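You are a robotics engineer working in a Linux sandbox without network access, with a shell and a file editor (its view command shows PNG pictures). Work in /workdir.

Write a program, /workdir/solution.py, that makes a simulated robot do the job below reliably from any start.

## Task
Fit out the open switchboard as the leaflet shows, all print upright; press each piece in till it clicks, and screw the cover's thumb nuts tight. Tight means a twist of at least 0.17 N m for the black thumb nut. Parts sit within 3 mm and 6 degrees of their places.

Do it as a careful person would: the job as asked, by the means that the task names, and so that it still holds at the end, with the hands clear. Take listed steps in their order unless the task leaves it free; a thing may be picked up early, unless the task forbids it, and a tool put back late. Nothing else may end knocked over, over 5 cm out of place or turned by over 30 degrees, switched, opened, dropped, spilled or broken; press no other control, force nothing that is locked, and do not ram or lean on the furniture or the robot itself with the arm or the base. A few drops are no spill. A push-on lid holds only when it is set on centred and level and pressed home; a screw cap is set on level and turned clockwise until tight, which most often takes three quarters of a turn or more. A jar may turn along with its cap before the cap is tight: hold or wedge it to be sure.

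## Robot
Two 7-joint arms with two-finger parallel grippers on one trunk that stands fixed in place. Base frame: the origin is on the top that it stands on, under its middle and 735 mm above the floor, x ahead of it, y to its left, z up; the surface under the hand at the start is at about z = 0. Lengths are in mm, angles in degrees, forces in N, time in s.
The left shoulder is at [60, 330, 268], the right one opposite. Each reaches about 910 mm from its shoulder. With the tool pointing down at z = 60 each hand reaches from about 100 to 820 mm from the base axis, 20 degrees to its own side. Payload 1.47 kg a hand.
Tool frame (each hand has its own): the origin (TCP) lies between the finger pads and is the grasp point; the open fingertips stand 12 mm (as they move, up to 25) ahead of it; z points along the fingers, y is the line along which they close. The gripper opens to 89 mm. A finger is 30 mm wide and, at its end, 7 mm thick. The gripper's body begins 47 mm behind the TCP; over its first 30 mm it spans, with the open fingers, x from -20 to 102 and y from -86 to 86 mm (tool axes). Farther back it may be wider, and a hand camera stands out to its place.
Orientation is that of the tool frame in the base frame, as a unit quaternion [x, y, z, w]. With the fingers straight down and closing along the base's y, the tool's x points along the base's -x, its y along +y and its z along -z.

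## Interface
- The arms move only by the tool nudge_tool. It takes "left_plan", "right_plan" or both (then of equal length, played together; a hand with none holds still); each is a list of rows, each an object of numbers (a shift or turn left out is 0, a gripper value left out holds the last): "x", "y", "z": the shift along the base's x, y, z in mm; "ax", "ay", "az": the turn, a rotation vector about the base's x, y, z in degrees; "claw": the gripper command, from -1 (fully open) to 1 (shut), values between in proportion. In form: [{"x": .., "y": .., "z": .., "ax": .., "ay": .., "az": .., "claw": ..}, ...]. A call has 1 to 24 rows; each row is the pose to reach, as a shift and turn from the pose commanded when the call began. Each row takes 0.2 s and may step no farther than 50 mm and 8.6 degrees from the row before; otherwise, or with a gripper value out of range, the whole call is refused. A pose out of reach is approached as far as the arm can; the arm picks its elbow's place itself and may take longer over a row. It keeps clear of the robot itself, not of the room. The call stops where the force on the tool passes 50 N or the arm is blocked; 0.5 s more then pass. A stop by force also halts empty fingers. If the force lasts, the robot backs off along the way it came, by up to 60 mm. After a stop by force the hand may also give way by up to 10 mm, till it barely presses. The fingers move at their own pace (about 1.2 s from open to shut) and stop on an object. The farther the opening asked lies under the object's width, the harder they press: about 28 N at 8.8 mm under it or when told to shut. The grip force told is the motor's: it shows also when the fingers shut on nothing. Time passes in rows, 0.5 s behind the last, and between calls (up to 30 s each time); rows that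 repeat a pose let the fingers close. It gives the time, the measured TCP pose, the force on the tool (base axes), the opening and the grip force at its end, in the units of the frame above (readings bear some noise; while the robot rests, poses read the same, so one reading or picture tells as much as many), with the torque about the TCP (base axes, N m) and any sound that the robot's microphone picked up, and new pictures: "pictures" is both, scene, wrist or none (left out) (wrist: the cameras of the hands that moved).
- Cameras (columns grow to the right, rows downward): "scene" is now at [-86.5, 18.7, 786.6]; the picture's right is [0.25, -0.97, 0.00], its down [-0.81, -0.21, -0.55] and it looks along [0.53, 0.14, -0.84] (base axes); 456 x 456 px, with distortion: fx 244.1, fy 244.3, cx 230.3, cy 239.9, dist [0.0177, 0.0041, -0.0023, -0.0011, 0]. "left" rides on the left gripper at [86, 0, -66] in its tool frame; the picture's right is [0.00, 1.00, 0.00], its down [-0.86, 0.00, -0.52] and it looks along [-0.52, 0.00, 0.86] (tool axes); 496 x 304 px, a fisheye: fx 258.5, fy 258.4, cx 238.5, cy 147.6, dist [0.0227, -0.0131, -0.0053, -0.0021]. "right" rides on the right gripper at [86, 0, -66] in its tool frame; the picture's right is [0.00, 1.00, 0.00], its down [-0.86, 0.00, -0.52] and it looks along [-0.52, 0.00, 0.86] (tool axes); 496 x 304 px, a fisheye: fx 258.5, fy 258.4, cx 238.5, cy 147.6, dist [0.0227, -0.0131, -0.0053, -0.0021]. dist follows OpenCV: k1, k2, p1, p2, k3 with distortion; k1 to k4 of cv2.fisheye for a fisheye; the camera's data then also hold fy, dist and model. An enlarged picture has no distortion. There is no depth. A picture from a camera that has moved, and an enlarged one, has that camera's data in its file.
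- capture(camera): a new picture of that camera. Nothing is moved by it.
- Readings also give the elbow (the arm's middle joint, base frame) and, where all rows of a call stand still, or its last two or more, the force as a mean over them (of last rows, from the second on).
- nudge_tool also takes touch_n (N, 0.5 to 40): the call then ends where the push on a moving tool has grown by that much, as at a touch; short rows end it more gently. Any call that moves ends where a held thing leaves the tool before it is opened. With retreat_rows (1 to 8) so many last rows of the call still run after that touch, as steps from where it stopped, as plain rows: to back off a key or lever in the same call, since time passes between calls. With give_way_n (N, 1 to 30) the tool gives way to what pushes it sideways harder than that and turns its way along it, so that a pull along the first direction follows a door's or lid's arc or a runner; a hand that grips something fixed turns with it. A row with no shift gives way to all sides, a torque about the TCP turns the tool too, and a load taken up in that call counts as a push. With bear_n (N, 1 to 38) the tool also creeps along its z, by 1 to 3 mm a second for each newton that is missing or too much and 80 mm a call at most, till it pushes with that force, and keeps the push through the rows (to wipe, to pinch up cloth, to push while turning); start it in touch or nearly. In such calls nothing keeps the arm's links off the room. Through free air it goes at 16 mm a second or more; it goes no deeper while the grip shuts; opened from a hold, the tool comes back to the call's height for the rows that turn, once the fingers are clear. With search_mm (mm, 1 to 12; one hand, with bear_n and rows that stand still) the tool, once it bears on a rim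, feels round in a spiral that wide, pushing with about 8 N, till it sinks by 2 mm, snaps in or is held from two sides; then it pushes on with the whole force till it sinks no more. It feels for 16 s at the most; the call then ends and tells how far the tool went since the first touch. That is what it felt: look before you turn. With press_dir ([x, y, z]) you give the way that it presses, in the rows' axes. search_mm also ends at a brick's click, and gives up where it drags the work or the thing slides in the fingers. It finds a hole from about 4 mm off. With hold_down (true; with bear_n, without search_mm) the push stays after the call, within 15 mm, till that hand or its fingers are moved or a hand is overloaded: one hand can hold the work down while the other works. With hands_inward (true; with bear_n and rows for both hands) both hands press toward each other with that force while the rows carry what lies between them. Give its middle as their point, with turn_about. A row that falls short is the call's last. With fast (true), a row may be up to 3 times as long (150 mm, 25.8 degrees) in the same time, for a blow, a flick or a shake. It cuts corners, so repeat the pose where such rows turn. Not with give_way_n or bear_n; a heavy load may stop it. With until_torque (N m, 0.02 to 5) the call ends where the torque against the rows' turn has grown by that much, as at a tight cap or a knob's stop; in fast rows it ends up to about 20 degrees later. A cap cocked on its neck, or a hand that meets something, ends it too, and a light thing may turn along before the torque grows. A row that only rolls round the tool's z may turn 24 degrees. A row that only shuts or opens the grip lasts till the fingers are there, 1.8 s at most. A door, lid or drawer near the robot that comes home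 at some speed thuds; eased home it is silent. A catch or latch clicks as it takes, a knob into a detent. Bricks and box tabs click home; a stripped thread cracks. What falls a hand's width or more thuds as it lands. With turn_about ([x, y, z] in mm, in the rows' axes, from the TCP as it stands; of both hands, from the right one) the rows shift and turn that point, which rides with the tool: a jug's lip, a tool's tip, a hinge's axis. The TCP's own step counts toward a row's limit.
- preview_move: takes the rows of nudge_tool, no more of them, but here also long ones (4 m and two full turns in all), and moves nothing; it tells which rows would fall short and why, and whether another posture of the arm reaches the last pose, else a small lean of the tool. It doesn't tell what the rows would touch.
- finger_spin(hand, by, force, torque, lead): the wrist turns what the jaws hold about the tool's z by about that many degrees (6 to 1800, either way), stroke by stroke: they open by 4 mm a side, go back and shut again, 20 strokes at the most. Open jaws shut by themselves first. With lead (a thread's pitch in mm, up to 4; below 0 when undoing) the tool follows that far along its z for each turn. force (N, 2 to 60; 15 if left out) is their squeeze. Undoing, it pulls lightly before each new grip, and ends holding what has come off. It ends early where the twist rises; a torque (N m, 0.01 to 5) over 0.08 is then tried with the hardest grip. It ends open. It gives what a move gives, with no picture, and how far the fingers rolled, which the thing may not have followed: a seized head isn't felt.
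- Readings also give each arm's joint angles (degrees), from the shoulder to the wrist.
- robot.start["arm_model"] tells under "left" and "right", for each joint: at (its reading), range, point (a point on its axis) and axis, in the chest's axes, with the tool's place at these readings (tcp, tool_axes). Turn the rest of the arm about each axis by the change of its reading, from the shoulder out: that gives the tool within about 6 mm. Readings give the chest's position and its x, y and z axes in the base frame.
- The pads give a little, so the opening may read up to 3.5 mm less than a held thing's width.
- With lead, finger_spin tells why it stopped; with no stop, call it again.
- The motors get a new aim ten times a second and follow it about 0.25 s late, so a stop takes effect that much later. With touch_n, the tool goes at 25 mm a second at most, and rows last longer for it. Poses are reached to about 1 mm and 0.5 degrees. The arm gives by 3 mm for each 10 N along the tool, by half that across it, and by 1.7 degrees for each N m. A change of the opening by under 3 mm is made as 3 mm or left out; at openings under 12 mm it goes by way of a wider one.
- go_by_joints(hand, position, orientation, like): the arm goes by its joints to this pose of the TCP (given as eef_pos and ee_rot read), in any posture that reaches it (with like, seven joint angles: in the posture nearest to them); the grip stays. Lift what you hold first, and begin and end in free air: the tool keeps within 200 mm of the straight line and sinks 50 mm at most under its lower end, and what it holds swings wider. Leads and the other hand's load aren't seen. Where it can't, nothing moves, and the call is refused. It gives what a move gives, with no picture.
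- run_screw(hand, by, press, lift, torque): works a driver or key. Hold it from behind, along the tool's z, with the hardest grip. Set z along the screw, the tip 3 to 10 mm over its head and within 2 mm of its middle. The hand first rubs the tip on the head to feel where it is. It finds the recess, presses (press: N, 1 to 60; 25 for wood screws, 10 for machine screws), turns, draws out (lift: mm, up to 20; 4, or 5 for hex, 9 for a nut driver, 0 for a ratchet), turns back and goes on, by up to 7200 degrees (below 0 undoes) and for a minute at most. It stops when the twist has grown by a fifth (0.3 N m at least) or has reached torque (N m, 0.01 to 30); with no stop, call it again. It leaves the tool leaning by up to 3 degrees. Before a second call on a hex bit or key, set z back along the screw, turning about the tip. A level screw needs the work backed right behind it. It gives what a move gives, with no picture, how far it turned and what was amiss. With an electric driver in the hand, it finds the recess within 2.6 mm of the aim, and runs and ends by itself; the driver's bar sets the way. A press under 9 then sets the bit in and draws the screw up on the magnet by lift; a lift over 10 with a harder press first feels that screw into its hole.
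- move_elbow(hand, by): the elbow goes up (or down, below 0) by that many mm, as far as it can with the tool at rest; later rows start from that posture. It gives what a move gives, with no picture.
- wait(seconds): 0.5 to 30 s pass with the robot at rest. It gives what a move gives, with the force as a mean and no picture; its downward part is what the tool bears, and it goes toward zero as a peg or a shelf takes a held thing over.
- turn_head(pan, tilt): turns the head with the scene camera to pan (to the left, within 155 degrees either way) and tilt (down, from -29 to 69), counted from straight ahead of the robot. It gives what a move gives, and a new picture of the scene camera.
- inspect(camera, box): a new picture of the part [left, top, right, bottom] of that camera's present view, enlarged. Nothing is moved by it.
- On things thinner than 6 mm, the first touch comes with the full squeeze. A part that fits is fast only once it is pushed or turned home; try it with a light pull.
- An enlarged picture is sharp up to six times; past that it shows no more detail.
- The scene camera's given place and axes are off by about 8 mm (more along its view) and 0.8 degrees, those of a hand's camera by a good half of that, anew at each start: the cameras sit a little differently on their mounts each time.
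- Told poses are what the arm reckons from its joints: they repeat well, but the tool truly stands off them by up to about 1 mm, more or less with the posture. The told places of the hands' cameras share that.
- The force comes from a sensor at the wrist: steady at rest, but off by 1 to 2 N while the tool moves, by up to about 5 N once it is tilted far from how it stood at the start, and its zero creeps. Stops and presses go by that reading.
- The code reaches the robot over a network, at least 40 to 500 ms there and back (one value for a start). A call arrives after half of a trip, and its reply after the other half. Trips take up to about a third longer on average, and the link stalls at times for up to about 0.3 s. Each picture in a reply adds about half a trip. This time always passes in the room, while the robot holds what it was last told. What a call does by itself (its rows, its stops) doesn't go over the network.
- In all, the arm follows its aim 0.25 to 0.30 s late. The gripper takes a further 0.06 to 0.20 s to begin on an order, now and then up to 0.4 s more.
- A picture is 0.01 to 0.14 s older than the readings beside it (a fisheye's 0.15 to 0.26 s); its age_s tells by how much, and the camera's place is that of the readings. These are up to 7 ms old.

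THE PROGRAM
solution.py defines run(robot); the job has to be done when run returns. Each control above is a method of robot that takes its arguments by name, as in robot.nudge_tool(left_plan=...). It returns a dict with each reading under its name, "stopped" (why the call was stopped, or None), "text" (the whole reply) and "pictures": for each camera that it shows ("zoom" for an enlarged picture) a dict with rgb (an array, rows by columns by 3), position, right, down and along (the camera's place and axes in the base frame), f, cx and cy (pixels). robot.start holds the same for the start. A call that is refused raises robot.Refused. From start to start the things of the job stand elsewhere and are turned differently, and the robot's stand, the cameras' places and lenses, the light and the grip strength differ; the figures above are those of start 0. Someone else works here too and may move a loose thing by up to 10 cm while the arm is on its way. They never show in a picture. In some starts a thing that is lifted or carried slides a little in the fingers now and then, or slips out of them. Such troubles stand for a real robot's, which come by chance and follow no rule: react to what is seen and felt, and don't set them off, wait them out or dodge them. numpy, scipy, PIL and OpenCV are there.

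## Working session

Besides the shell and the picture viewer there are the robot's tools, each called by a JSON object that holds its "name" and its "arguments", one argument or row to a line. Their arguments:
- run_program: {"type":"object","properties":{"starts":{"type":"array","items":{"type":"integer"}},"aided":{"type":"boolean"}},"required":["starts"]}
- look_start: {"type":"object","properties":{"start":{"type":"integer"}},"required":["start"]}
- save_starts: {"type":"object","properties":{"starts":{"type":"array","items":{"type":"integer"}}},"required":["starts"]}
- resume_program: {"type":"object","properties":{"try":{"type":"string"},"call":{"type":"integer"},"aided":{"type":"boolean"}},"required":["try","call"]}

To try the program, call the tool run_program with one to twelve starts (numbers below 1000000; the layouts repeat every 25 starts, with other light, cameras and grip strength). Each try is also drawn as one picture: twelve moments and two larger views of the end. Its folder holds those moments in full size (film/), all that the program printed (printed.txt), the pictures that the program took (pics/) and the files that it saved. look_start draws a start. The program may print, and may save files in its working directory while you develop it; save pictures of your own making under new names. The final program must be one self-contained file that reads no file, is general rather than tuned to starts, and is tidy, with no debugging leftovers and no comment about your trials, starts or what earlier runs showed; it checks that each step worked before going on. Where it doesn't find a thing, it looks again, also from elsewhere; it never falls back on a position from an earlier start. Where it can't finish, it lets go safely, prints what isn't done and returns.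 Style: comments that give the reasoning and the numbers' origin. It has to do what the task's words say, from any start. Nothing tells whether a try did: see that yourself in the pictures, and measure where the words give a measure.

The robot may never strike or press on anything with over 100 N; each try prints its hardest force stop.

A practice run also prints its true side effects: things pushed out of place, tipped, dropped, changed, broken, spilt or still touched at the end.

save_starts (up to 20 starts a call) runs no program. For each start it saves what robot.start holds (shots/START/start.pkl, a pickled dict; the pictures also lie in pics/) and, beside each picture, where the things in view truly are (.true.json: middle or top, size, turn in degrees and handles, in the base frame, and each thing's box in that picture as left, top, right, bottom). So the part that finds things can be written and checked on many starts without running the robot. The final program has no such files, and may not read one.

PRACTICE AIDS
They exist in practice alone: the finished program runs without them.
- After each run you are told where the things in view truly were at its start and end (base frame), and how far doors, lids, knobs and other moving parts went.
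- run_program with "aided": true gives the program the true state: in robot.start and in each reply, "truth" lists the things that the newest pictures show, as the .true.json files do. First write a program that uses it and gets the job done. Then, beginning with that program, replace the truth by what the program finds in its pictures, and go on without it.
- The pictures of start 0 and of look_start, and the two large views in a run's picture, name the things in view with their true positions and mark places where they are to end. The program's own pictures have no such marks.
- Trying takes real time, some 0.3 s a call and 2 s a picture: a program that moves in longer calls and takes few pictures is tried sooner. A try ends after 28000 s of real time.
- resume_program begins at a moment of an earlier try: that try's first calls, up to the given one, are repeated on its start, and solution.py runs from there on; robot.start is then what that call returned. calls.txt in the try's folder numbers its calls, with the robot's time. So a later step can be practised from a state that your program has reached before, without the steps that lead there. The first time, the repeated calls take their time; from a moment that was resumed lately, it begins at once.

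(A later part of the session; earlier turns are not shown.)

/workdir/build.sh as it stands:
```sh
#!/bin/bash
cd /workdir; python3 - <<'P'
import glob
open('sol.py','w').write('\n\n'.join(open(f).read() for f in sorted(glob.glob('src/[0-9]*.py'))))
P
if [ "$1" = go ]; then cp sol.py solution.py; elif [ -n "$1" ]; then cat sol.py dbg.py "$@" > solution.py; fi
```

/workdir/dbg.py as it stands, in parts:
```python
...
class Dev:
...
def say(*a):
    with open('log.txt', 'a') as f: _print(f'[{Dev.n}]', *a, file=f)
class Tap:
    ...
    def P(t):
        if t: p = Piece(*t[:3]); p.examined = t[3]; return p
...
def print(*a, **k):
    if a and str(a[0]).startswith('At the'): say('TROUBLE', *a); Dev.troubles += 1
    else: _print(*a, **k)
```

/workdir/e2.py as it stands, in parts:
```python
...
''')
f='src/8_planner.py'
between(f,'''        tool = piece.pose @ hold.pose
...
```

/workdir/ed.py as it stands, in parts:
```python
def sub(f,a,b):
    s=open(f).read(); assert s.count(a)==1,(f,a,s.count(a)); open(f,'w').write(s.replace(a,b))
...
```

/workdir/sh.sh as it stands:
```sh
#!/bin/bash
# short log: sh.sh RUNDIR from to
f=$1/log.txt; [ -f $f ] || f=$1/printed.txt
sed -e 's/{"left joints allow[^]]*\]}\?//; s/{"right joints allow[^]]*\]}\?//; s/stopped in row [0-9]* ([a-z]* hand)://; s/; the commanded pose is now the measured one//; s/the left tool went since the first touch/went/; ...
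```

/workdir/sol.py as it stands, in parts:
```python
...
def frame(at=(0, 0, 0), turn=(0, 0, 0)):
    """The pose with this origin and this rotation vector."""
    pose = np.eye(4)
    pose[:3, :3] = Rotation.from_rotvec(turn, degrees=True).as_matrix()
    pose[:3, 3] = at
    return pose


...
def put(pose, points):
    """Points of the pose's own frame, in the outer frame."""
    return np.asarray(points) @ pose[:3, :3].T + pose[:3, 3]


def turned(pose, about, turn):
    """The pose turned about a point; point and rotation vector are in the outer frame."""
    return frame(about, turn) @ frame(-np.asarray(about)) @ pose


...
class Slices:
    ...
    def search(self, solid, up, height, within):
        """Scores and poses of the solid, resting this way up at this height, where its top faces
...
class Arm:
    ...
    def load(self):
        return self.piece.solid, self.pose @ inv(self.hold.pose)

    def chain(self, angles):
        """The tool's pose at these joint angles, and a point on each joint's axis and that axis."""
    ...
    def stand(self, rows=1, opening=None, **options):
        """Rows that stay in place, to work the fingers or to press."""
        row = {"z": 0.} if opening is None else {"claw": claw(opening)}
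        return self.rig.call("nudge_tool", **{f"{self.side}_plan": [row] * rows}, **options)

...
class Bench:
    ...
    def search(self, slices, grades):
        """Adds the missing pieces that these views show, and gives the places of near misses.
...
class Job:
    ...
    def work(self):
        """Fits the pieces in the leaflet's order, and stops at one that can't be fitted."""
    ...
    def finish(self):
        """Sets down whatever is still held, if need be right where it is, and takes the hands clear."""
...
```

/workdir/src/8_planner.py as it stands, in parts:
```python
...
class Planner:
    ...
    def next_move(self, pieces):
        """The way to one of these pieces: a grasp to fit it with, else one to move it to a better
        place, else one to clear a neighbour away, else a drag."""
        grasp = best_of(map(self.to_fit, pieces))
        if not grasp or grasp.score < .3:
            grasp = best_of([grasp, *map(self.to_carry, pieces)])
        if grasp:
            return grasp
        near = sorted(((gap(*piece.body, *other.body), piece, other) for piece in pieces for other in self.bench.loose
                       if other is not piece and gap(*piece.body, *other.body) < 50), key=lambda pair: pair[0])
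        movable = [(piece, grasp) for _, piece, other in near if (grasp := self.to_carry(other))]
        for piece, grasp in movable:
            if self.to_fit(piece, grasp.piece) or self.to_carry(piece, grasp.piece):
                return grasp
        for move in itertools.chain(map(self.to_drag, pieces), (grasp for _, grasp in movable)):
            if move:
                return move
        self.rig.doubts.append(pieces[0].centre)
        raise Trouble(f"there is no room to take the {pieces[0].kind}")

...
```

View /workdir/runs/027_start34/film.png

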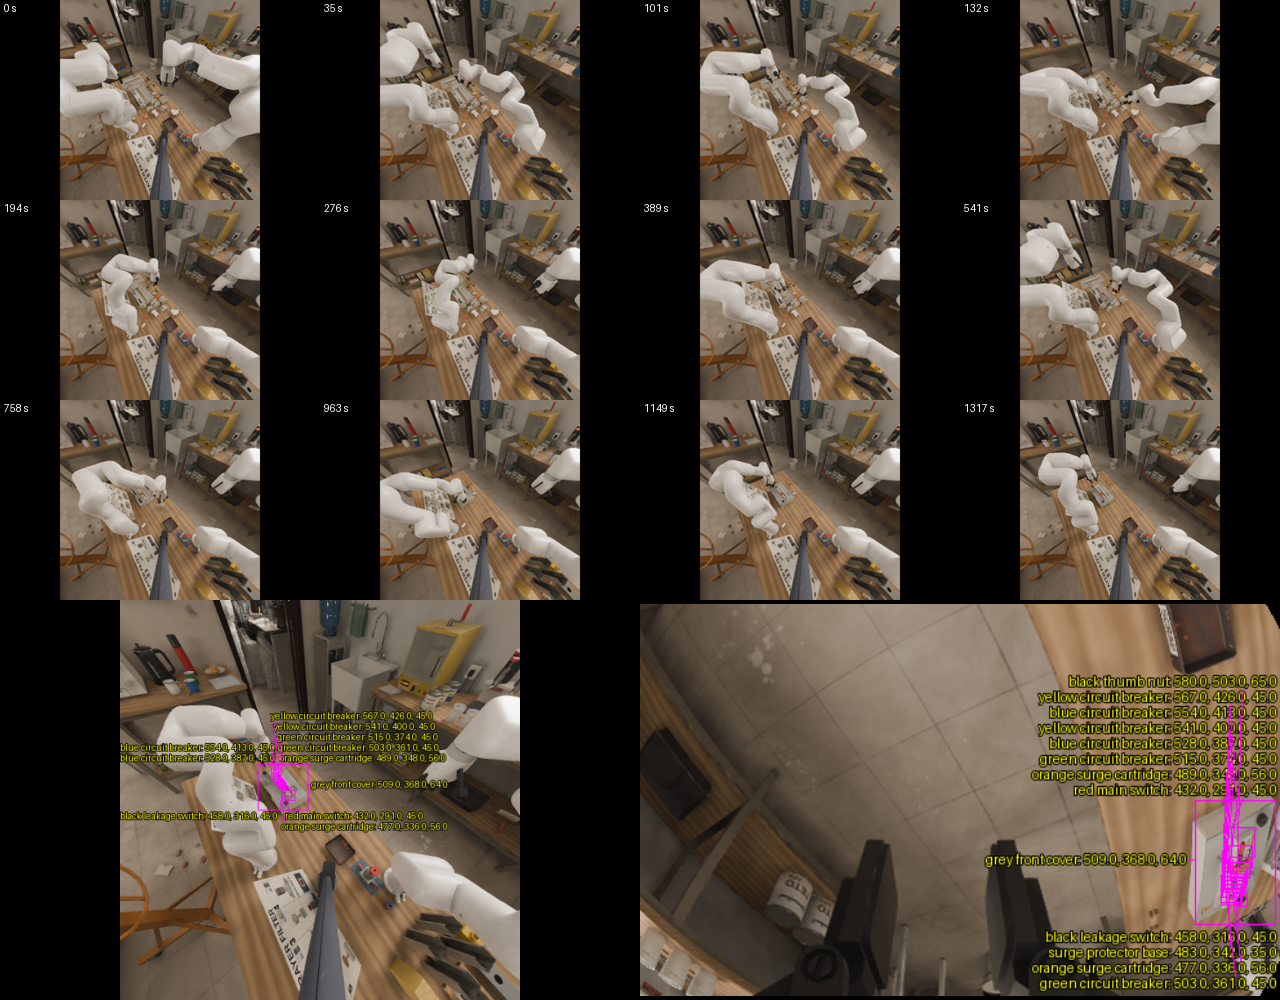

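```bash
cd /workdir && cat > last.py <<'E'
import sys,glob,cv2,numpy as np
ims=[]
for d in sys.argv[1:]:
    f=sorted(glob.glob(d+'/pics/*.png'))[-1]; im=cv2.imread(f); cv2.putText(im,d[-12:],(5,20),0,.7,(0,0,255),2); ims.append(im)
while len(ims)%2: ims.append(ims[0]*0)
cv2.imwrite('v/last.png',np.vstack([np.hstack(ims[i:i+2]) for i in range(0,len(ims),2)]))
E
ls runs/027_start20/pics | tail -4; python3 last.py runs/027_start*; ./sh.sh runs/027_start13 500 560 220
```

```text
569_zoom.json
569_zoom.png
571_zoom.json
571_zoom.png
[500] t1422 l {'bear_n': 1, 'give_way_n': 1} [585.9 444.9 84.4] [107.6 0.5 84.4] F [3.5, 1.2, 0.1] o 44.8 g 27.4 
[501] t1424 l {'open': 53.8} [586.3 445. 84.7] [108. 0.3 84.7] F [-0.6, 0.4, 0.0] o 54.0 g 0.1 
[502] t1425 l [585. 446.2 154.4] [107.9 2. 154.4] F [-0.5, 0.5, -0.1] o 54.0 g 0.1 
[503] t1431 go_by_ l [660. 340.1 272.9] [ 86.1 -126. 272.9] F [-0.2, -0.2, -0.3] o 54.0 g 0.0 
[504] sure blank 0.14
[504] PICK blank right [593.2 239.4 8.5] score 1.14 merit 0.14 w 23.0 o 37.0 z [ 0. -0. -10.]
[505] t1435 go_by_ r [544. 221.4 131.3] [ -79.9 -128.1 131.3] F [1.5, -0.3, -0.7] o 31.9 g 0.2 
[506] t1436 r {'open': 37.0} [544.2 221.3 131.6] [ -79.8 -128.3 131.6] F [1.7, -0.3, -0.9] o 36.7 g 0.0 
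[508] t1442 r T8 [585.1 237.6 33.7] [ -39.4 -145.7 33.7] F [1.8, -0.3, -0.5] o 36.7 g 0.1 
[508] miss [0.2 0.3 0.5] [-0.1 0.1 0. ]
[509] t1444 r {'open': 0.0} [585.5 237.6 35.4] [ -39.1 -146. 35.4] F [1.5, -0.6, 0.0] o 0.0 g 22.6 the held thing left the tool 
[509] TROUBLE At the blank: the fingers stopped at 0.0 mm on the blank.
[510] t1445 r {'open': 9.0} [585.2 237.1 35.1] [ -39.6 -146.1 35.1] F [1.4, -0.6, -0.7] o 10.1 g 0.0 
[511] t1447 r [544.9 223.3 132.6] [ -77.9 -127.4 132.6] F [1.7, -0.4, -0.5] o 10.1 g 0.0 
[511] LOOKAROUND [584.9 237.3 33.2]
[512] t1448 go_by_ l [615.3 273.7 306.4] [ 7.5 -141.5 306.4] F [-0.1, 0.5, 0.4] o 54.0 g 0.0 
[514] t1451 go_by_ r [ 354.4 -330.2 354.1] [-603.8 -384.6 354.1] F [1.5, -0.2, 0.2] o 10.1 g 0.0 
[515] t1454 go_by_ l [560.2 277.8 307.4] [-28.6 -99.6 307.4] F [-0.4, 0.8, 0.7] o 54.0 g 0.1 
[517] t1461 go_by_ l [539. 225.7 306.4] [ -80.4 -121.5 306.4] F [-0.7, 0.3, 0.1] o 54.0 g 0.0 
[519] t1464 go_by_ l [582. 189.8 306.5] [ -75.3 -177.3 306.5] F [-0.6, 0.2, 0.2] o 54.0 g 0.0 
[521] t1467 go_by_ l [629.2 219.9 306.7] [ -20.7 -189.4 306.7] F [-0.3, 0.3, 0.4] o 54.0 g 0.2 
[522] check blank 0.20 col 0.12 [-0.4 -0.3 0. ] [-0. 0. 0.8]
[522] search 0s missing [] blank [616. 246. 8.] [1 0 0] 0.07
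[523] t1470 go_by_ l [685.5 344.7 272.9] [ 107.4 -140.8 272.9] F [-0.4, -0.3, -0.1] o 54.0 g 0.1 
[524] sure blank 0.13
[524] PICK blank right [615.9 246.1 8.5] score 1.14 merit 0.14 w 23.0 o 37.0 z [ 0. 0. -10.]
[525] t1476 go_by_ r [566.8 228.7 132.2] [ -58.6 -139.1 132.2] F [1.5, -0.2, -1.0] o 10.1 g 0.0 
[526] t1477 r {'open': 37.0} [566.7 228.9 131.4] [ -58.5 -138.8 131.4] F [1.5, -0.2, -0.9] o 36.7 g 0.1 
[528] t1483 r T8 [607.3 243.5 33.9] [ -19.5 -157.2 33.9] F [1.5, -0.3, -0.8] o 36.7 g 0.1 
[528] miss [-0.7 -0. 0.7] [ 0.1 -0.3 -0.3]
[529] t1485 r {'open': 0.0} [607.5 242.9 33.1] [ -19.8 -157.8 33.1] F [1.5, -0.3, -1.1] o 0.0 g 23.1 the held thing left the tool 
[529] TROUBLE At the blank: the fingers stopped at 0.0 mm on the blank.
[530] t1487 r {'open': 9.0} [607.5 242.9 32.9] [ -19.8 -157.8 32.9] F [1.6, -0.2, -1.0] o 10.1 g 0.0 
[531] t1489 r [565.3 227.7 131.2] [ -60.4 -138.7 131.2] F [1.5, -0.5, -1.0] o 10.1 g 0.0 
[531] LOOKAROUND [608. 243.5 33.2]
[532] t1490 go_by_ l [652.2 259.8 306.8] [ 23.8 -177.4 306.8] F [-0.7, 0.5, 0.3] o 54.0 g 0.0 
[534] t1493 go_by_ l [606.2 291.1 306.8] [ 13.4 -122.7 306.8] F [-1.1, 0.7, 0.3] o 54.0 g 0.1 
[536] t1498 go_by_ r [ 355.4 -330.3 354.5] [-603.1 -385.4 354.5] F [1.6, -0.3, 0.1] o 10.1 g 0.0 
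[537] t1499 go_by_ l [525.6 219.2 296.9] [ -94.5 -116.7 296.9] F [-1.0, 0.9, 1.3] o 54.0 g 0.1 
[539] t1506 go_by_ l [581.1 203.7 306.5] [ -66.1 -166.8 306.5] F [-0.8, 0.0, 0.2] o 54.0 g 0.0 
[541] t1509 go_by_ l [637.1 206.3 306.7] [ -24.7 -204.6 306.7] F [-0.7, 0.1, 0.3] o 54.0 g 0.1 
[542] check blank 0.24 col 0.12 [ 0.5 1.7 -0. ] [-0. 0. 0.]
[542] search 0s missing [] blank [639. 254. 9.] [1 0 0] 0.08
[543] t1514 go_by_ l [682.8 397.3 257.8] [ 142.6 -101.7 257.8] F [-0.9, -1.7, -1.9] o 54.0 g 0.1 
[544] sure blank 0.12
[544] PICK blank left [639.1 252.7 8.5] score 2.00 merit 1.00 w 23.0 o 37.0 z [ -0. -0. -10.]
[545] t1521 go_by_ l [638.7 252.9 134.1] [ 9.4 -172.7 134.1] F [-0.8, 0.4, 0.3] o 54.0 g 0.0 
[546] t1523 l {'open': 37.0} [638.9 252.9 134.1] [ 9.5 -172.9 134.1] F [-0.8, 0.5, 0.6] o 36.7 g 0.1 
[548] t1529 l T8 [638.8 253.9 26.4] [ 10.2 -172.1 26.4] F [-0.7, 0.3, 0.2] o 36.7 g 0.1 
[548] miss [ 0.2 -0.5 -0.6] [ 0. -0. 0.]
[549] t1530 l {'open': 0.0} [638.8 253.9 26.6] [ 10.2 -172.1 26.6] F [-0.4, 0.9, 0.5] o 22.7 g 27.5 
[550] t1532 l [637.8 254.9 126.2] [ 10.2 -170.7 126.2] F [-0.9, 0.4, 0.1] o 22.7 g 28.1 
[550] PUTDOWN
[551] sight blank 0.61 col 0.90 tool on piece [ 1.1 -1.2 -0.5] [-0.5 0.7 -1.2]
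[552] t1537 go_by_ l [373.3 83.5 126.8] [-298.1 -105.1 126.8] F [-0.6, 0.3, 0.0] o 22.7 g 28.2 
[553] t1542 l T4 [373.5 84.1 27.1] [-297.6 -104.8 27.1] F [-0.9, 0.7, 1.1] o 22.7 g 28.2 TOUCH 
[553] miss [0.1 0.5 3.2] [ 0. -0. 0.2]
[554] t1544 l {'open': 32.0} [373.5 84. 27.1] [-297.6 -104.9 27.1] F [-0.6, 0.3, 0.4] o 31.9 g 0.0 
[555] t1545 l [373.5 85.1 133.5] [-296.9 -104.1 133.5] F [-0.9, 0.4, 0.0] o 31.9 g 0.0 
[555] PICK blank right [372.1 84.5 8.5] score 2.00 merit 1.00 w 23.0 o 37.0 z [ -0. 0. -10.]
[556] t1547 go_by_ l [454.8 475.5 382. ] [ 36.5 114.7 382. ] F [-0.8, 0.6, 0.6] o 31.9 g 0.1 
[557] t1552 go_by_ r [371.9 84.9 133.9] [-298.1 -103.1 133.9] F [1.3, -0.4, 0.1] o 10.1 g 0.0 
[558] t1554 r {'open': 37.0} [371.9 84.6 133.9] [-298.3 -103.4 133.9] F [1.3, -0.5, 0.0] o 36.7 g 0.0 
[560] t1559 r T8 [374.4 84.1 26.8] [-296.9 -105.5 26.8] F [1.3, -0.5, 0.3] o 36.7 g 0.1 
[560] miss [ 0.1 -0.3 -0.2] [ 0.1 0.1 -0.1]
```

View /workdir/v/last.png

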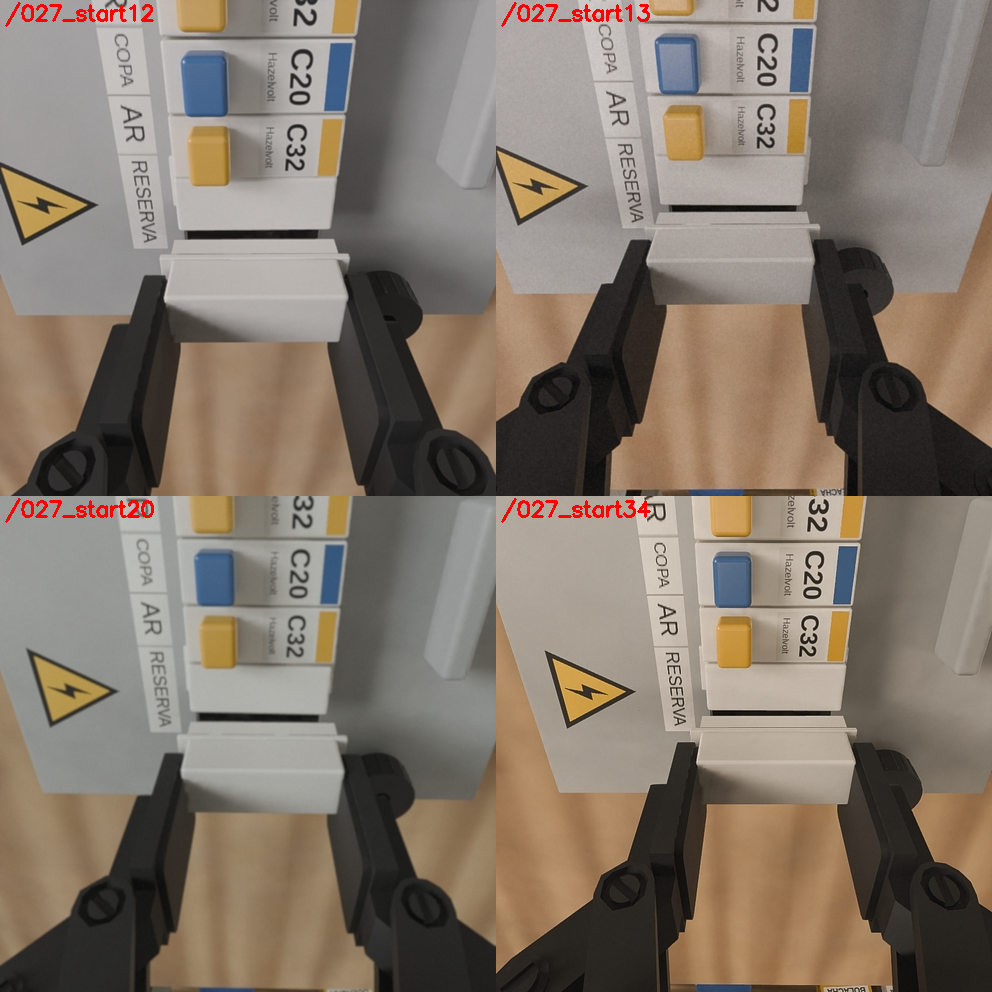

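```bash
cd /workdir && ./sh.sh runs/027_start20 56 88 200 | grep -v go_by; echo; ./sh.sh runs/027_start34 70 100 200| grep -v go_by; echo; ./sh.sh runs/027_start13 205 236 200| grep -v go_by; echo; grep -h "left the tool" runs/02[2-7]*/log.txt | cut -c1-150 | wc -l
```

```text
[57] sure blue bar 0.15
[57] PICK blue bar left [586.7 228.2 5.5] score 1.64 merit 0.64 w 21.1 o 35.1 z [ 0. -0. -10.]
[60] t131 l {'open': 35.1} [586.7 228.2 133.8] [ -44. -153.1 133.8] F [0.3, 0.2, -0.1] o 34.7 g 0.0 
[62] t137 l T8 [587. 228.6 27.5] [ -43.5 -153. 27.5] F [0.0, 0.1, 0.2] o 34.7 g 0.0 
[62] miss [-0.4 0.2 0.5] [ 0. 0.2 -0.2]
[63] t138 l {'open': 0.0} [586.9 228.6 27.6] [ -43.6 -152.9 27.6] F [0.1, 0.0, 0.0] o 0.0 g 22.7 
[63] TROUBLE At the blue bar: the fingers stopped at 0.0 mm on the blue bar.
[64] t139 l {'open': 9.0} [586.9 228.6 27.6] [ -43.6 -152.9 27.6] F [0.0, -0.1, 0.2] o 9.9 g 0.1 
[65] t141 l [586.7 228.1 134.1] [ -44.1 -153.2 134.1] F [0.4, 0.1, -0.2] o 9.9 g 0.1 
[65] LOOKAROUND [587.4 228.4 27. ]
[75] check blue bar 0.02 col 0.00 [-0.6 0.4 0. ] [-0. -0. -1.7]
[75] search 1s missing [] cover [740. 564. 11.] [0 0 1] 0.80; cartridge [552. 132. 7.] [1 0 0] 0.00; nut [638. 277. 8.] [0 0 1] 1.00; main switch [360. -73. 18.] [1 0 0] 0.25; nut [676. 340. 8.] [0 0 
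[80] sure blue bar 0.05
[80] PICK blue bar right [527.5 204.4 5.5] score 1.25 merit 0.25 w 64.0 o 78.0 z [ -0. 0. -10.]
[82] t171 r {'open': 78.0} [535. 200.6 134.3] [-100.1 -136.1 134.3] F [-0.3, -0.7, 0.2] o 77.9 g 0.0 
[84] t177 r T8 [534. 202.3 21.3] [ -99.6 -134.2 21.3] F [-0.1, -0.3, 0.4] o 77.9 g 0.1 
[84] miss [-0.2 -0.1 -0.6] [-0. -0. 0.2]
[85] t179 r {'open': 0.0} [534. 202.3 21.8] [ -99.6 -134.2 21.8] F [-0.1, -0.3, 0.6] o 63.9 g 27.0 
[86] t180 r [533.7 202.6 121.4] [ -99.6 -133.8 121.4] F [-0.4, -0.5, 0.3] o 63.9 g 26.6 
[86] HANDOVER

[71] sure green bar 0.16
[71] PICK green bar left [622.4 265.9 5.5] score 1.56 merit 0.64 w 21.1 o 35.1 z [ 0. -0. -10.]
[74] t154 l {'open': 35.1} [622.8 265.5 134.3] [ 9.5 -151.8 134.3] F [-0.2, -0.1, 0.3] o 34.8 g 0.0 
[76] t159 l T8 [621.4 266. 26.1] [ 8.9 -150.4 26.1] F [0.1, -0.1, 0.5] o 34.8 g 0.1 
[76] miss [-1.1 0.1 -0.9] [ 0. -0.1 0. ]
[77] t161 l {'open': 0.0} [621.7 266. 26.6] [ 9.1 -150.6 26.6] F [0.0, -0.1, 0.4] o 0.0 g 22.4 
[77] TROUBLE At the green bar: the fingers stopped at 0.0 mm on the green bar.
[78] t162 l {'open': 9.0} [621.7 266.1 26.5] [ 9.2 -150.6 26.5] F [-0.1, -0.2, 0.3] o 9.9 g 0.0 
[79] t163 l [621.5 265.9 134.2] [ 8.9 -150.6 134.2] F [0.0, -0.1, 0.3] o 9.9 g 0.1 
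[79] LOOKAROUND [622.5 265.9 27. ]
[89] check green bar 0.03 col 0.00 [ 0.5 -2.8 0. ] [0. 0. 0.9]
[89] search 1s missing [] cover [751. 585. 11.] [0 0 1] 0.67; leakage switch [307. -85. 18.] [1 0 0] 0.09; cartridge [513. 151. 7.] [-1 0 0] 0.09; nut [708. 243. 9.] [0 0 1] 1.00; nut [662. 320. 9.] [
[94] sure green bar 0.13
[94] PICK green bar left [618.3 191.2 5.5] score 1.64 merit 0.64 w 21.1 o 35.1 z [ -0. 0. -10.]
[97] t195 l {'open': 35.1} [618. 191.4 133.9] [ -46.1 -201. 133.9] F [-0.1, -0.2, 0.5] o 34.8 g 0.1 
[99] t200 l T8 [618.1 192.2 26.7] [ -45.4 -200.5 26.7] F [-0.1, -0.2, 0.6] o 34.8 g 0.0 
[99] miss [ 0. 0.5 -0.3] [0.1 0.4 0.1]
[100] t202 l {'open': 0.0} [618.1 192.2 26.7] [ -45.4 -200.5 26.7] F [0.0, -0.2, 0.6] o 22.0 g 28.0 

[206] sure cartridge 0.31
[206] PICK cartridge right [ 360.1 -122.8 6.9] score 2.00 merit 1.00 w 49.8 o 63.8 z [ -0. -0. -10.]
[208] t470 r {'open': 63.8} [ 360. -122.9 134.3] [-453.4 -241.8 134.3] F [0.4, 0.3, -0.4] o 64.1 g 0.0 
[210] t476 r T8 [ 360.4 -122.9 24.7] [-453.1 -242.1 24.7] F [0.4, 0.3, -0.5] o 64.1 g 0.0 
[210] miss [-0.1 -0.2 -0.1] [ 0.2 -0.3 0. ]
[211] t478 r {'open': 0.0} [ 360.3 -122.7 24.5] [-453. -241.9 24.5] F [0.6, 0.3, -0.5] o 0.0 g 21.5 
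[211] TROUBLE At the cartridge: the fingers stopped at 0.0 mm on the cartridge.
[212] t479 r {'open': 9.0} [ 360.5 -122.5 25. ] [-452.7 -241.9 25. ] F [1.0, 1.2, 0.9] o 9.5 g 0.1 
[213] t481 r [ 359.5 -123.2 133.6] [-453.9 -241.7 133.6] F [0.7, 0.4, -0.4] o 10.1 g 0.1 
[213] LOOKAROUND [ 360.5 -122.7 24.8]
[227] check cartridge 0.02 col 0.00 [ 1.6 1.7 -0. ] [-0. 0. 0.9]
[227] search 1s missing [] cover [788. 548. 11.] [0 0 1] 0.71; cartridge [448. -26. 7.] [1 0 0] 0.01; nut [669. 269. 8.] [0 0 1] 1.00; nut [359. 218. 8.] [0 0 1] 1.00; green breaker [466. 42. 37.] [0 
[229] sure cartridge 0.31
[229] PICK cartridge right [ 290.6 -136.8 6.9] score 2.00 merit 1.00 w 49.8 o 63.8 z [ 0. -0. -10.]
[231] t525 r {'open': 63.8} [ 290.3 -136.6 134. ] [-512.4 -202.3 134. ] F [0.8, 0.3, -0.6] o 63.6 g 0.1 
[233] t531 r T8 [ 290.7 -137.4 24.7] [-512.6 -203.1 24.7] F [1.0, 0.2, -0.4] o 63.6 g 0.1 
[233] miss [ 0.3 0.1 -0.1] [-0.2 0.1 -0.3]
[234] t533 r {'open': 0.0} [ 290.6 -137.5 24.9] [-512.8 -203.1 24.9] F [0.9, 0.2, -0.3] o 50.1 g 27.2 
[235] t535 r [ 290.3 -138.2 125.2] [-513.5 -203.4 125.2] F [0.9, 0.4, -0.9] o 50.1 g 27.2 
[235] HANDOVER

8
```

```bash
cd /workdir && for f in runs/02[2-7]*/log.txt; do grep -H -B6 "left the tool" $f | grep -E "PICK|left the tool|HANDOVER|INSERT" | cut -c1-210; done; cat pv.py; python3 pv.py runs/027_start13 v/a.png 3 0.7 504 507 524 527 544 547
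```

```text
runs/026_start20/log.txt-[176] PICK leakage switch right [275.4  54.3  17.8] score 1.51 merit 0.61 w 80.0 o 89.0 z [ -0.  -0. -10.]
runs/026_start20/log.txt:[182]   t390 nudge_ r  [266.7  53.7 135.8] [-394.   -51.8  135.8] F [0.4, -0.2, 0.6] o 27.5 g 2.1 stopped in row 4 (right hand): the held thing left the tool; the commanded pose is now 
runs/026_start20/log.txt-[382] PICK yellow breaker left [384.8 198.8  37.2] score 2.00 merit 1.00 w 44.8 o 58.8 z [  0.  -0. -10.]
runs/026_start20/log.txt:[388]   t819 nudge_ l  [390.3 205.8 167.9] [-199.1  -30.8  167.9] F [0.5, -0.1, 0.4] o 3.7 g 1.4 stopped in row 4 (left hand): the held thing left the tool; the commanded pose is now th
runs/026_start23/log.txt:[414]   t846 nudge_ l  [609.8 637.5 127.1] [262.3 120.3 127.1] F [0.6, -0.3, -0.7] o 0.0 g 22.0 stopped in row 4 (left hand): the held thing left the tool; the commanded pose is now the
runs/027_start12/log.txt-[205] PICK cartridge right [352.6 -16.2   6.9] score 2.00 merit 1.00 w 49.8 o 63.8 z [  0.   0. -10.]
runs/027_start12/log.txt:[211]   t495 nudge_ r  [352.8 -15.9 124.7] [-382.9 -160.8  124.7] F [0.6, 0.2, -0.2] o 28.8 g 1.6 stopped in row 4 (right hand): the held thing left the tool; the commanded pose is now 
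runs/027_start13/log.txt:[89]   t207 nudge_ r  [265.7 144.8 121.6] [-331.    14.3  121.6] F [0.2, 0.1, 0.0] o 11.5 g 1.8 stopped in row 4 (right hand): the held thing left the tool; the commanded pose is now th
runs/027_start13/log.txt-[375] PICK yellow breaker right [313.1 292.4  37.2] score 1.90 merit 1.00 w 80.0 o 89.0 z [ -0.   0. -10.]
runs/027_start13/log.txt:[381]   t857 nudge_ r  [314.2 292.6 139.5] [-192.2   84.6  139.5] F [0.3, -0.1, -0.6] o 22.4 g 1.7 stopped in row 4 (right hand): the held thing left the tool; the commanded pose is now
runs/027_start13/log.txt-[504] PICK blank right [593.2 239.4   8.5] score 1.14 merit 0.14 w 23.0 o 37.0 z [  0.  -0. -10.]
runs/027_start13/log.txt:[509]   t1444 nudge_ r {'open': 0.0} [585.5 237.6  35.4] [ -39.1 -146.    35.4] F [1.5, -0.6, 0.0] o 0.0 g 22.6 stopped in row 1 (right hand): the held thing left the tool; the commande
runs/027_start13/log.txt-[524] PICK blank right [615.9 246.1   8.5] score 1.14 merit 0.14 w 23.0 o 37.0 z [  0.   0. -10.]
runs/027_start13/log.txt:[529]   t1485 nudge_ r {'open': 0.0} [607.5 242.9  33.1] [ -19.8 -157.8   33.1] F [1.5, -0.3, -1.1] o 0.0 g 23.1 stopped in row 1 (right hand): the held thing left the tool; the command
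"""pv.py RUNDIR out cols scale n n n : montage of saved views, with saved fits drawn if 'f' suffix"""
import sys,pickle,cv2,glob,numpy as np,mont
from sol import *
import tv
def loadv(d,n):
    r=pickle.load(open(f'{d}/v{int(n):04d}.pkl','rb'));c=Camera();c.error=r['error'];c.white=r['white'];c.calibrated=True
    t=r['told'];v=View(dict(rgb=cv2.imdecode(r['jpg'],1),position=t[:3,3],right=t[:3,0],down=t[:3,1],along=t[:3,2],f=r['f'],cx=r['centre'][0],cy=r['centre'][1]),c,[(gripper(round(o)),p) for o,p in r['hands']])
    v.name=f'{int(n):04d}';v.side=r['side'];v.tool=r['hands'][0 if r['side']=='left' else 1][1];return v
if __name__=='__main__':
    d,out,cols,k=sys.argv[1:5];ims=[]
    for n in sys.argv[5:]:
        v=loadv(d,n.rstrip('f'));things=[]
        if n.endswith('f'):
            for f in glob.glob(f'{d}/f{v.name}_*.pkl'):
                name,p=pickle.load(open(f,'rb'));things.append((SHAPES.get(name,BOX),p))
        im=tv.draw(v,things,float(k)) if things else cv2.resize(v.rgb[:,:,::-1],None,fx=float(k),fy=float(k),interpolation=cv2.INTER_CUBIC)
        cv2.putText(im,n,(3,14),0,.5,(0,255,255),1);ims.append(im)
    mont.mont(ims,out,int(cols))
```

View /workdir/v/a.png

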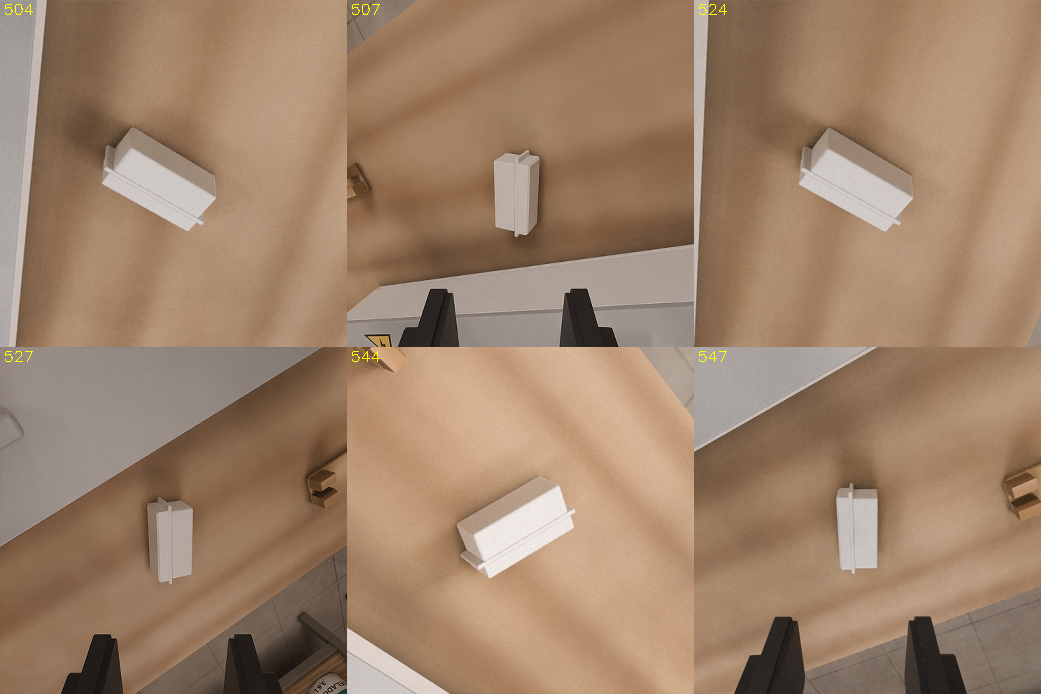

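```bash
cd /workdir && cat > t31.py <<'E'
import re,glob,numpy as np,collections
st=collections.defaultdict(list)
for f in sorted(glob.glob('runs/02[2-9]*/log.txt')+glob.glob('runs/0[3-9]*/log.txt')):
    L=open(f).read().split('\n')
    for i,l in enumerate(L):
        m=re.search(r'PICK (.*?) (left|right) \[(.*?)\] score (\S+) merit (\S+) w (\S+) o (\S+) z \[(.*?)\]',l)
        if not m: continue
        z=np.array(m[8].split(),float)/10; P=[]; out='?'
        for k in L[i+1:i+25]:
            if 'PICK' in k or 'LOOKAR' in k: break
            if 'TROUBLE' in k: out=k.split(': ')[1][:28]; break
            if re.search('HANDOVER|INSERT|PUTDOWN',k): out='ok'; break
            q=re.search(r"nudge_ . (\{.*?\}) \[(.*?)\]",k)
            if q: P.append(np.array(q[2].split(),float))
        if len(P)<2: continue
        d=P[1]-P[0]; d/=np.linalg.norm(d); roll=np.degrees(np.arccos(min(1,d@z/np.linalg.norm(z)))); lean=np.degrees(np.arccos(-z[2]/np.linalg.norm(z)))
        key=(m[1].split()[-1],m[6],'lean' if lean>10 else '', 'roll' if roll>8 else '')
        st[key].append(out if out=='ok' else f'{out} {f[5:16]} {l[:5]}')
for k in sorted(st): print(k,st[k].count('ok'),[o for o in st[k] if o!='ok'])
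E
python3 t31.py | cut -c1-260
```

```text
('bar', '21.1', '', '') 6 ['the fingers stopped at 0.0 m 026_start36 [69] ', 'the fingers stopped at 0.0 m 027_start20 [57] ', 'the fingers stopped at 0.0 m 027_start34 [71] ']
('bar', '64.0', '', '') 18 ['the fingers stopped at 0.0 m 026_start34 [41] ', 'the green bar has left the f 027_start13 [82] ']
('base', '36.0', '', '') 1 []
('base', '80.0', '', '') 7 ['the right hand stopped short 026_start23 [189]']
('blank', '23.0', '', '') 11 []
('blank', '23.0', '', 'roll') 5 ['the fingers stopped at 0.0 m 027_start13 [504]', 'the fingers stopped at 0.0 m 027_start13 [524]']
('blank', '23.0', 'lean', '') 2 []
('blank', '44.8', '', '') 3 []
('breaker', '17.6', '', '') 3 []
('breaker', '44.8', '', '') 49 ['the yellow breaker has left  026_start20 [382]']
('breaker', '80.0', '', '') 3 ['the yellow breaker has left  027_start13 [375]']
('cartridge', '38.8', '', '') 2 []
('cartridge', '38.8', 'lean', '') 1 []
('cartridge', '49.8', '', '') 13 ['the cartridge has left the f 027_start12 [205]', 'the fingers stopped at 0.0 m 027_start13 [206]']
('cover', '8', '', '') 8 ['the cover has left the finge 026_start23 [408]']
('nut', '25', '', '') 14 []
('plate', '10', '', '') 4 []
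('plate', '10.0', 'lean', '') 2 []
('plate', '4', '', '') 4 []
('plate', '4.0', '', 'roll') 2 []
('plate', '80.0', 'lean', '') 1 []
('switch', '44.8', '', '') 4 []
('switch', '80.0', '', '') 12 ['the leakage switch has left  026_start20 [176]']
```

```bash
cd /workdir && python3 - <<'E'
import glob,re,os
for d in sorted(glob.glob('runs/0[12]*')):
    f=d+'/log.txt' if os.path.exists(d+'/log.txt') else d+'/printed.txt'
    if not os.path.exists(f): continue
    L=open(f).read().split('\n')
    for i,l in enumerate(L):
        if 'has left the fingers' in l or 'sits badly' in l or 'has slid' in l:
            prev=[k for k in L[max(0,i-12):i] if re.search(r' t\d+ ',k)][-2:]
            print(d[5:],l[-50:]); 
            if 'left the f' in l:
                for k in prev: print('      ',re.sub(' +',' ',k)[:130])
E
```

```text
018_start0  Trouble(f"the {piece.kind} has left the fingers")
018_start0 h>.Trouble: the green breaker has left the fingers
018_start2  Trouble(f"the {piece.kind} has left the fingers")
018_start2 <run_path>.Trouble: the cover has left the fingers
021_start1 ry plate the entry plate sits badly in the fingers
021_start1 e entry plate the entry plate has left the fingers
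       [76] t183 nudge_ l [ 277.9 -119.9 134.4] [-506.8 -182.1 134.4] F [0.0, 0.2, -0.1] o 9.9 g 28.3 
       [78] t185 go_by_ l [ 252.5 -140.4 132.6] [-539.3 -178.7 132.6] F [-0.4, -0.1, 1.4] o 0.0 g 23.3 stopped (left hand): the held thin
021_start1 OUBLE At the nut the nut sits badly in the fingers
021_start3 ry plate the entry plate sits badly in the fingers
021_start3 OUBLE At the nut the nut sits badly in the fingers
021_start4 ry plate the entry plate sits badly in the fingers
022_start4 ry plate the entry plate sits badly in the fingers
022_start6 E At the blank the blank sits badly in the fingers
024_start0 the green bar: the green bar has left the fingers.
       [69] t137 nudge_ r [543.2 208.2 125.3] [ -88.7 -136.7 125.3] F [-0.2, 0.8, -1.2] o 64.0 g 27.1 
       [70] t138 go_by_ r [510.3 207.6 142.7] [-112.3 -113.8 142.7] F [-0.9, 2.4, -0.2] o 28.3 g 1.1 stopped (right hand): the held thing
024_start0 witch: the leakage switch has slid in the fingers.
024_start0 artridge: the cartridge sits badly in the fingers.
024_start0 artridge: the cartridge sits badly in the fingers.
024_start0 the cartridge: the cartridge has left the fingers.
       [350] t767 nudge_ l [496.4 355.1 162.5] [-17.6 0.2 162.5] F [0.1, 0.2, -0.7] o 38.4 g 27.0 
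       [352] t769 go_by_ l [408.4 33.6 159.5] [-307.5 -164.4 159.5] F [-1.0, -1.9, -0.1] o 0.4 g 0.8 stopped (left hand): the held thing 
024_start0  TROUBLE At the nut: the nut has left the fingers.
       [574] t1226 nudge_ l [547.1 67.4 132.5] [-185.7 -238.8 132.5] F [-0.4, 0.1, -0.6] o 23.9 g 27.6 
       [575] t1229 go_by_ l [488.8 188.2 153. ] [-141.2 -112.2 153. ] F [0.6, 1.0, -0.5] o 0.0 g 22.8 stopped (left hand): the held thing
024_start2 artridge: the cartridge sits badly in the fingers.
024_start2 artridge: the cartridge sits badly in the fingers.
024_start2 artridge: the cartridge sits badly in the fingers.
024_start2 artridge: the cartridge sits badly in the fingers.
024_start2 n breaker: the green breaker has left the fingers.
       [397] t896 nudge_ l {'open': 0.0} [462. 52. 68.6] [-256.7 -189.5 68.6] F [-0.2, 0.3, -0.2] o 44.9 g 27.4 
       [398] t898 nudge_ l [463. 51.8 169.3] [-256.1 -190.4 169.3] F [-0.1, 0.5, -0.1] o 13.9 g 1.5 stopped in row 4 (left hand): the hel
024_start2 UBLE At the blank: the blank has left the fingers.
       [630] t1715 nudge_ l [626.5 155.1 125.8] [ -67.5 -233.1 125.8] F [0.3, 0.4, 0.0] o 22.8 g 27.7 
       [632] t1718 go_by_ l [535.9 104.5 138.9] [-167.3 -204.7 138.9] F [-0.1, -0.6, 0.6] o 0.0 g 22.8 stopped (left hand): the held thin
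024_start7 witch: the leakage switch has slid in the fingers.
024_start7 the cartridge: the cartridge has left the fingers.
       [311] t688 nudge_ r [313.6 47.8 125.4] [-364.5 -88.8 125.4] F [0.6, 0.0, 0.0] o 49.9 g 27.4 
       [312] t693 go_by_ r [357.2 69.7 139.1] [-318.2 -104. 139.1] F [0.0, -0.4, -0.1] o 18.0 g 1.1 stopped (right hand): the held thing 
024_start7 artridge: the cartridge sits badly in the fingers.
024_start7 artridge: the cartridge sits badly in the fingers.
024_start7 artridge: the cartridge sits badly in the fingers.
024_start7 ue breaker: the blue breaker has left the fingers.
       [521] t1157 nudge_ l {'open': 0.0} [403.7 157.1 70. ] [-223.6 -74.8 70. ] F [0.2, 0.1, 0.8] o 44.9 g 27.8 
       [522] t1159 nudge_ l [403.6 157. 169.7] [-223.7 -74.8 169.7] F [0.1, 0.1, 0.6] o 29.9 g 1.6 stopped in row 5 (left hand): the held
024_start7 BLE At the nut: the nut sits badly in the fingers.
024_start7 BLE At the nut: the nut sits badly in the fingers.
024_start7 BLE At the nut: the nut sits badly in the fingers.
024_start7 BLE At the nut: the nut sits badly in the fingers.
024_start7 BLE At the nut: the nut sits badly in the fingers.
024_start7  TROUBLE At the nut: the nut has left the fingers.
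       [764] t1867 go_by_ l [359.2 85.9 133.5] [-305.3 -93.9 133.5] F [-0.5, -0.1, 0.8] o 23.1 g 27.9 {'stops so far': '1, the hardest at
       [765] t1871 nudge_ l {'touch_n': 4} [359.2 84.9 41.3] [-306. -94.6 41.3] F [-0.4, 0.5, 3.7] o 0.0 g 12.2 stopped in row 3 (left ha
024_start8 eaker: the blue breaker sits badly in the fingers.
026_start20 e switch: the leakage switch has left the fingers.
       [181] t388 nudge_ r {'open': 0.0} [266.8 54.6 37.9] [-393.3 -51.2 37.9] F [0.2, 0.2, 2.6] o 79.9 g 27.2 
       [182] t390 nudge_ r [266.7 53.7 135.8] [-394. -51.8 135.8] F [0.4, -0.2, 0.6] o 27.5 g 2.1 stopped in row 4 (right hand): the held
026_start20  breaker: the yellow breaker has left the fingers.
       [387] t817 nudge_ l {'open': 0.0} [390.5 205.8 68.6] [-199. -30.9 68.6] F [0.6, -0.4, 0.3] o 44.9 g 27.1 
       [388] t819 nudge_ l [390.3 205.8 167.9] [-199.1 -30.8 167.9] F [0.5, -0.1, 0.4] o 3.7 g 1.4 stopped in row 4 (left hand): the held
026_start23 UBLE At the cover: the cover has left the fingers.
       [413] t845 nudge_ l {'open': 0.0} [610.6 638.9 29.5] [263.8 120.7 29.5] F [1.3, 0.3, 1.8] o 8.0 g 27.6 
       [414] t846 nudge_ l [609.8 637.5 127.1] [262.3 120.3 127.1] F [0.6, -0.3, -0.7] o 0.0 g 22.0 stopped in row 4 (left hand): the hel
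026_start34 At the blank: the blank sits badly in the fingers.
027_start12 the cartridge: the cartridge has left the fingers.
       [210] t493 nudge_ r {'open': 0.0} [352.4 -15.9 25. ] [-383.2 -160.5 25. ] F [0.5, 0.2, 0.7] o 49.9 g 26.7 
       [211] t495 nudge_ r [352.8 -15.9 124.7] [-382.9 -160.8 124.7] F [0.6, 0.2, -0.2] o 28.8 g 1.6 stopped in row 4 (right hand): the h
027_start12 aker: the green breaker sits badly in the fingers.
027_start13 the green bar: the green bar has left the fingers.
       [88] t205 nudge_ r {'open': 0.0} [264.8 145.2 22.2] [-331.3 15.2 22.2] F [0.3, -0.1, 0.1] o 64.1 g 27.1 
       [89] t207 nudge_ r [265.7 144.8 121.6] [-331. 14.3 121.6] F [0.2, 0.1, 0.0] o 11.5 g 1.8 stopped in row 4 (right hand): the held t
027_start13  breaker: the yellow breaker has left the fingers.
       [380] t855 nudge_ r {'open': 0.0} [313.9 292.8 39.5] [-192.3 85. 39.5] F [0.2, -0.3, -0.6] o 80.1 g 27.9 
       [381] t857 nudge_ r [314.2 292.6 139.5] [-192.2 84.6 139.5] F [0.3, -0.1, -0.6] o 22.4 g 1.7 stopped in row 4 (right hand): the he
027_start20 At the blank: the blank sits badly in the fingers.
027_start34 At the blank: the blank sits badly in the fingers.
```

```bash
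cd /workdir && cat ed.py && python3 - <<'E'
from ed import *
sub('src/8_planner.py','''        if not grasp or grasp.score < .3:
''','''        if not grasp or grasp.score < .3 or grasp.hold.roll:  # rolled pads may squirt the piece out
''')
E
cat > x5.py <<'E'
# dev harness: lets go of loads at random points of their way, tilted, to practise the recovery
_swing = Arm.swing
class Drop: rng = None; done = set(); job = None; P = .3
def swing(self, angles, goal):
    n = len(Drop.job.bench.fitted)
    if self.piece and n not in Drop.done and Drop.rng.random() < Drop.P and abs(angles - self.angles).max() > 8:
        Drop.done.add(n)
        f = Drop.rng.uniform(.3, 1); q = self.angles + f * (angles - self.angles)
        pose = self.chain(q)[0]
        if self.piece.kind != 'cover':
            pose = frame(Z * 10) @ turned(pose, pose[:3, 3], Drop.rng.normal(0, 12, 3))
        try: _swing(self, q, pose)
        except Refusal: return _swing(self, angles, goal)
        c = put(self.load[1], self.piece.solid.centre)
        say('DROP', self.piece.kind, c, 'in box frame', put(inv(Drop.job.bench.box), c))
        self.stand(opening=min(self.hold.width + 14, 89))
    return _swing(self, angles, goal)
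Arm.swing = swing
def run(robot):
    Drop.rng = np.random.default_rng(int(abs(robot.start['pictures']['left']['rgb'].astype(int).sum())) % 100000)
    robot = Tap(robot)
    Drop.job = job = Job(robot)
    try: job.work(); job.finish()
    except Exception: say(traceback.format_exc()); print('CRASH')
    print('fitted', len(job.bench.fitted), 'troubles', Dev.troubles, 'drops', len(Drop.done), f'real {time.time() - Dev.t0:.0f}')
E
./build.sh x5.py && python3 -W error -c "import solution"
```

```text
def sub(f,a,b):
    s=open(f).read(); assert s.count(a)==1,(f,a,s.count(a)); open(f,'w').write(s.replace(a,b))
def between(f,a,b,new):
    s=open(f).read(); i=s.index(a); j=s.index(b,i) if b else len(s); open(f,'w').write(s[:i]+new+s[j:])
```

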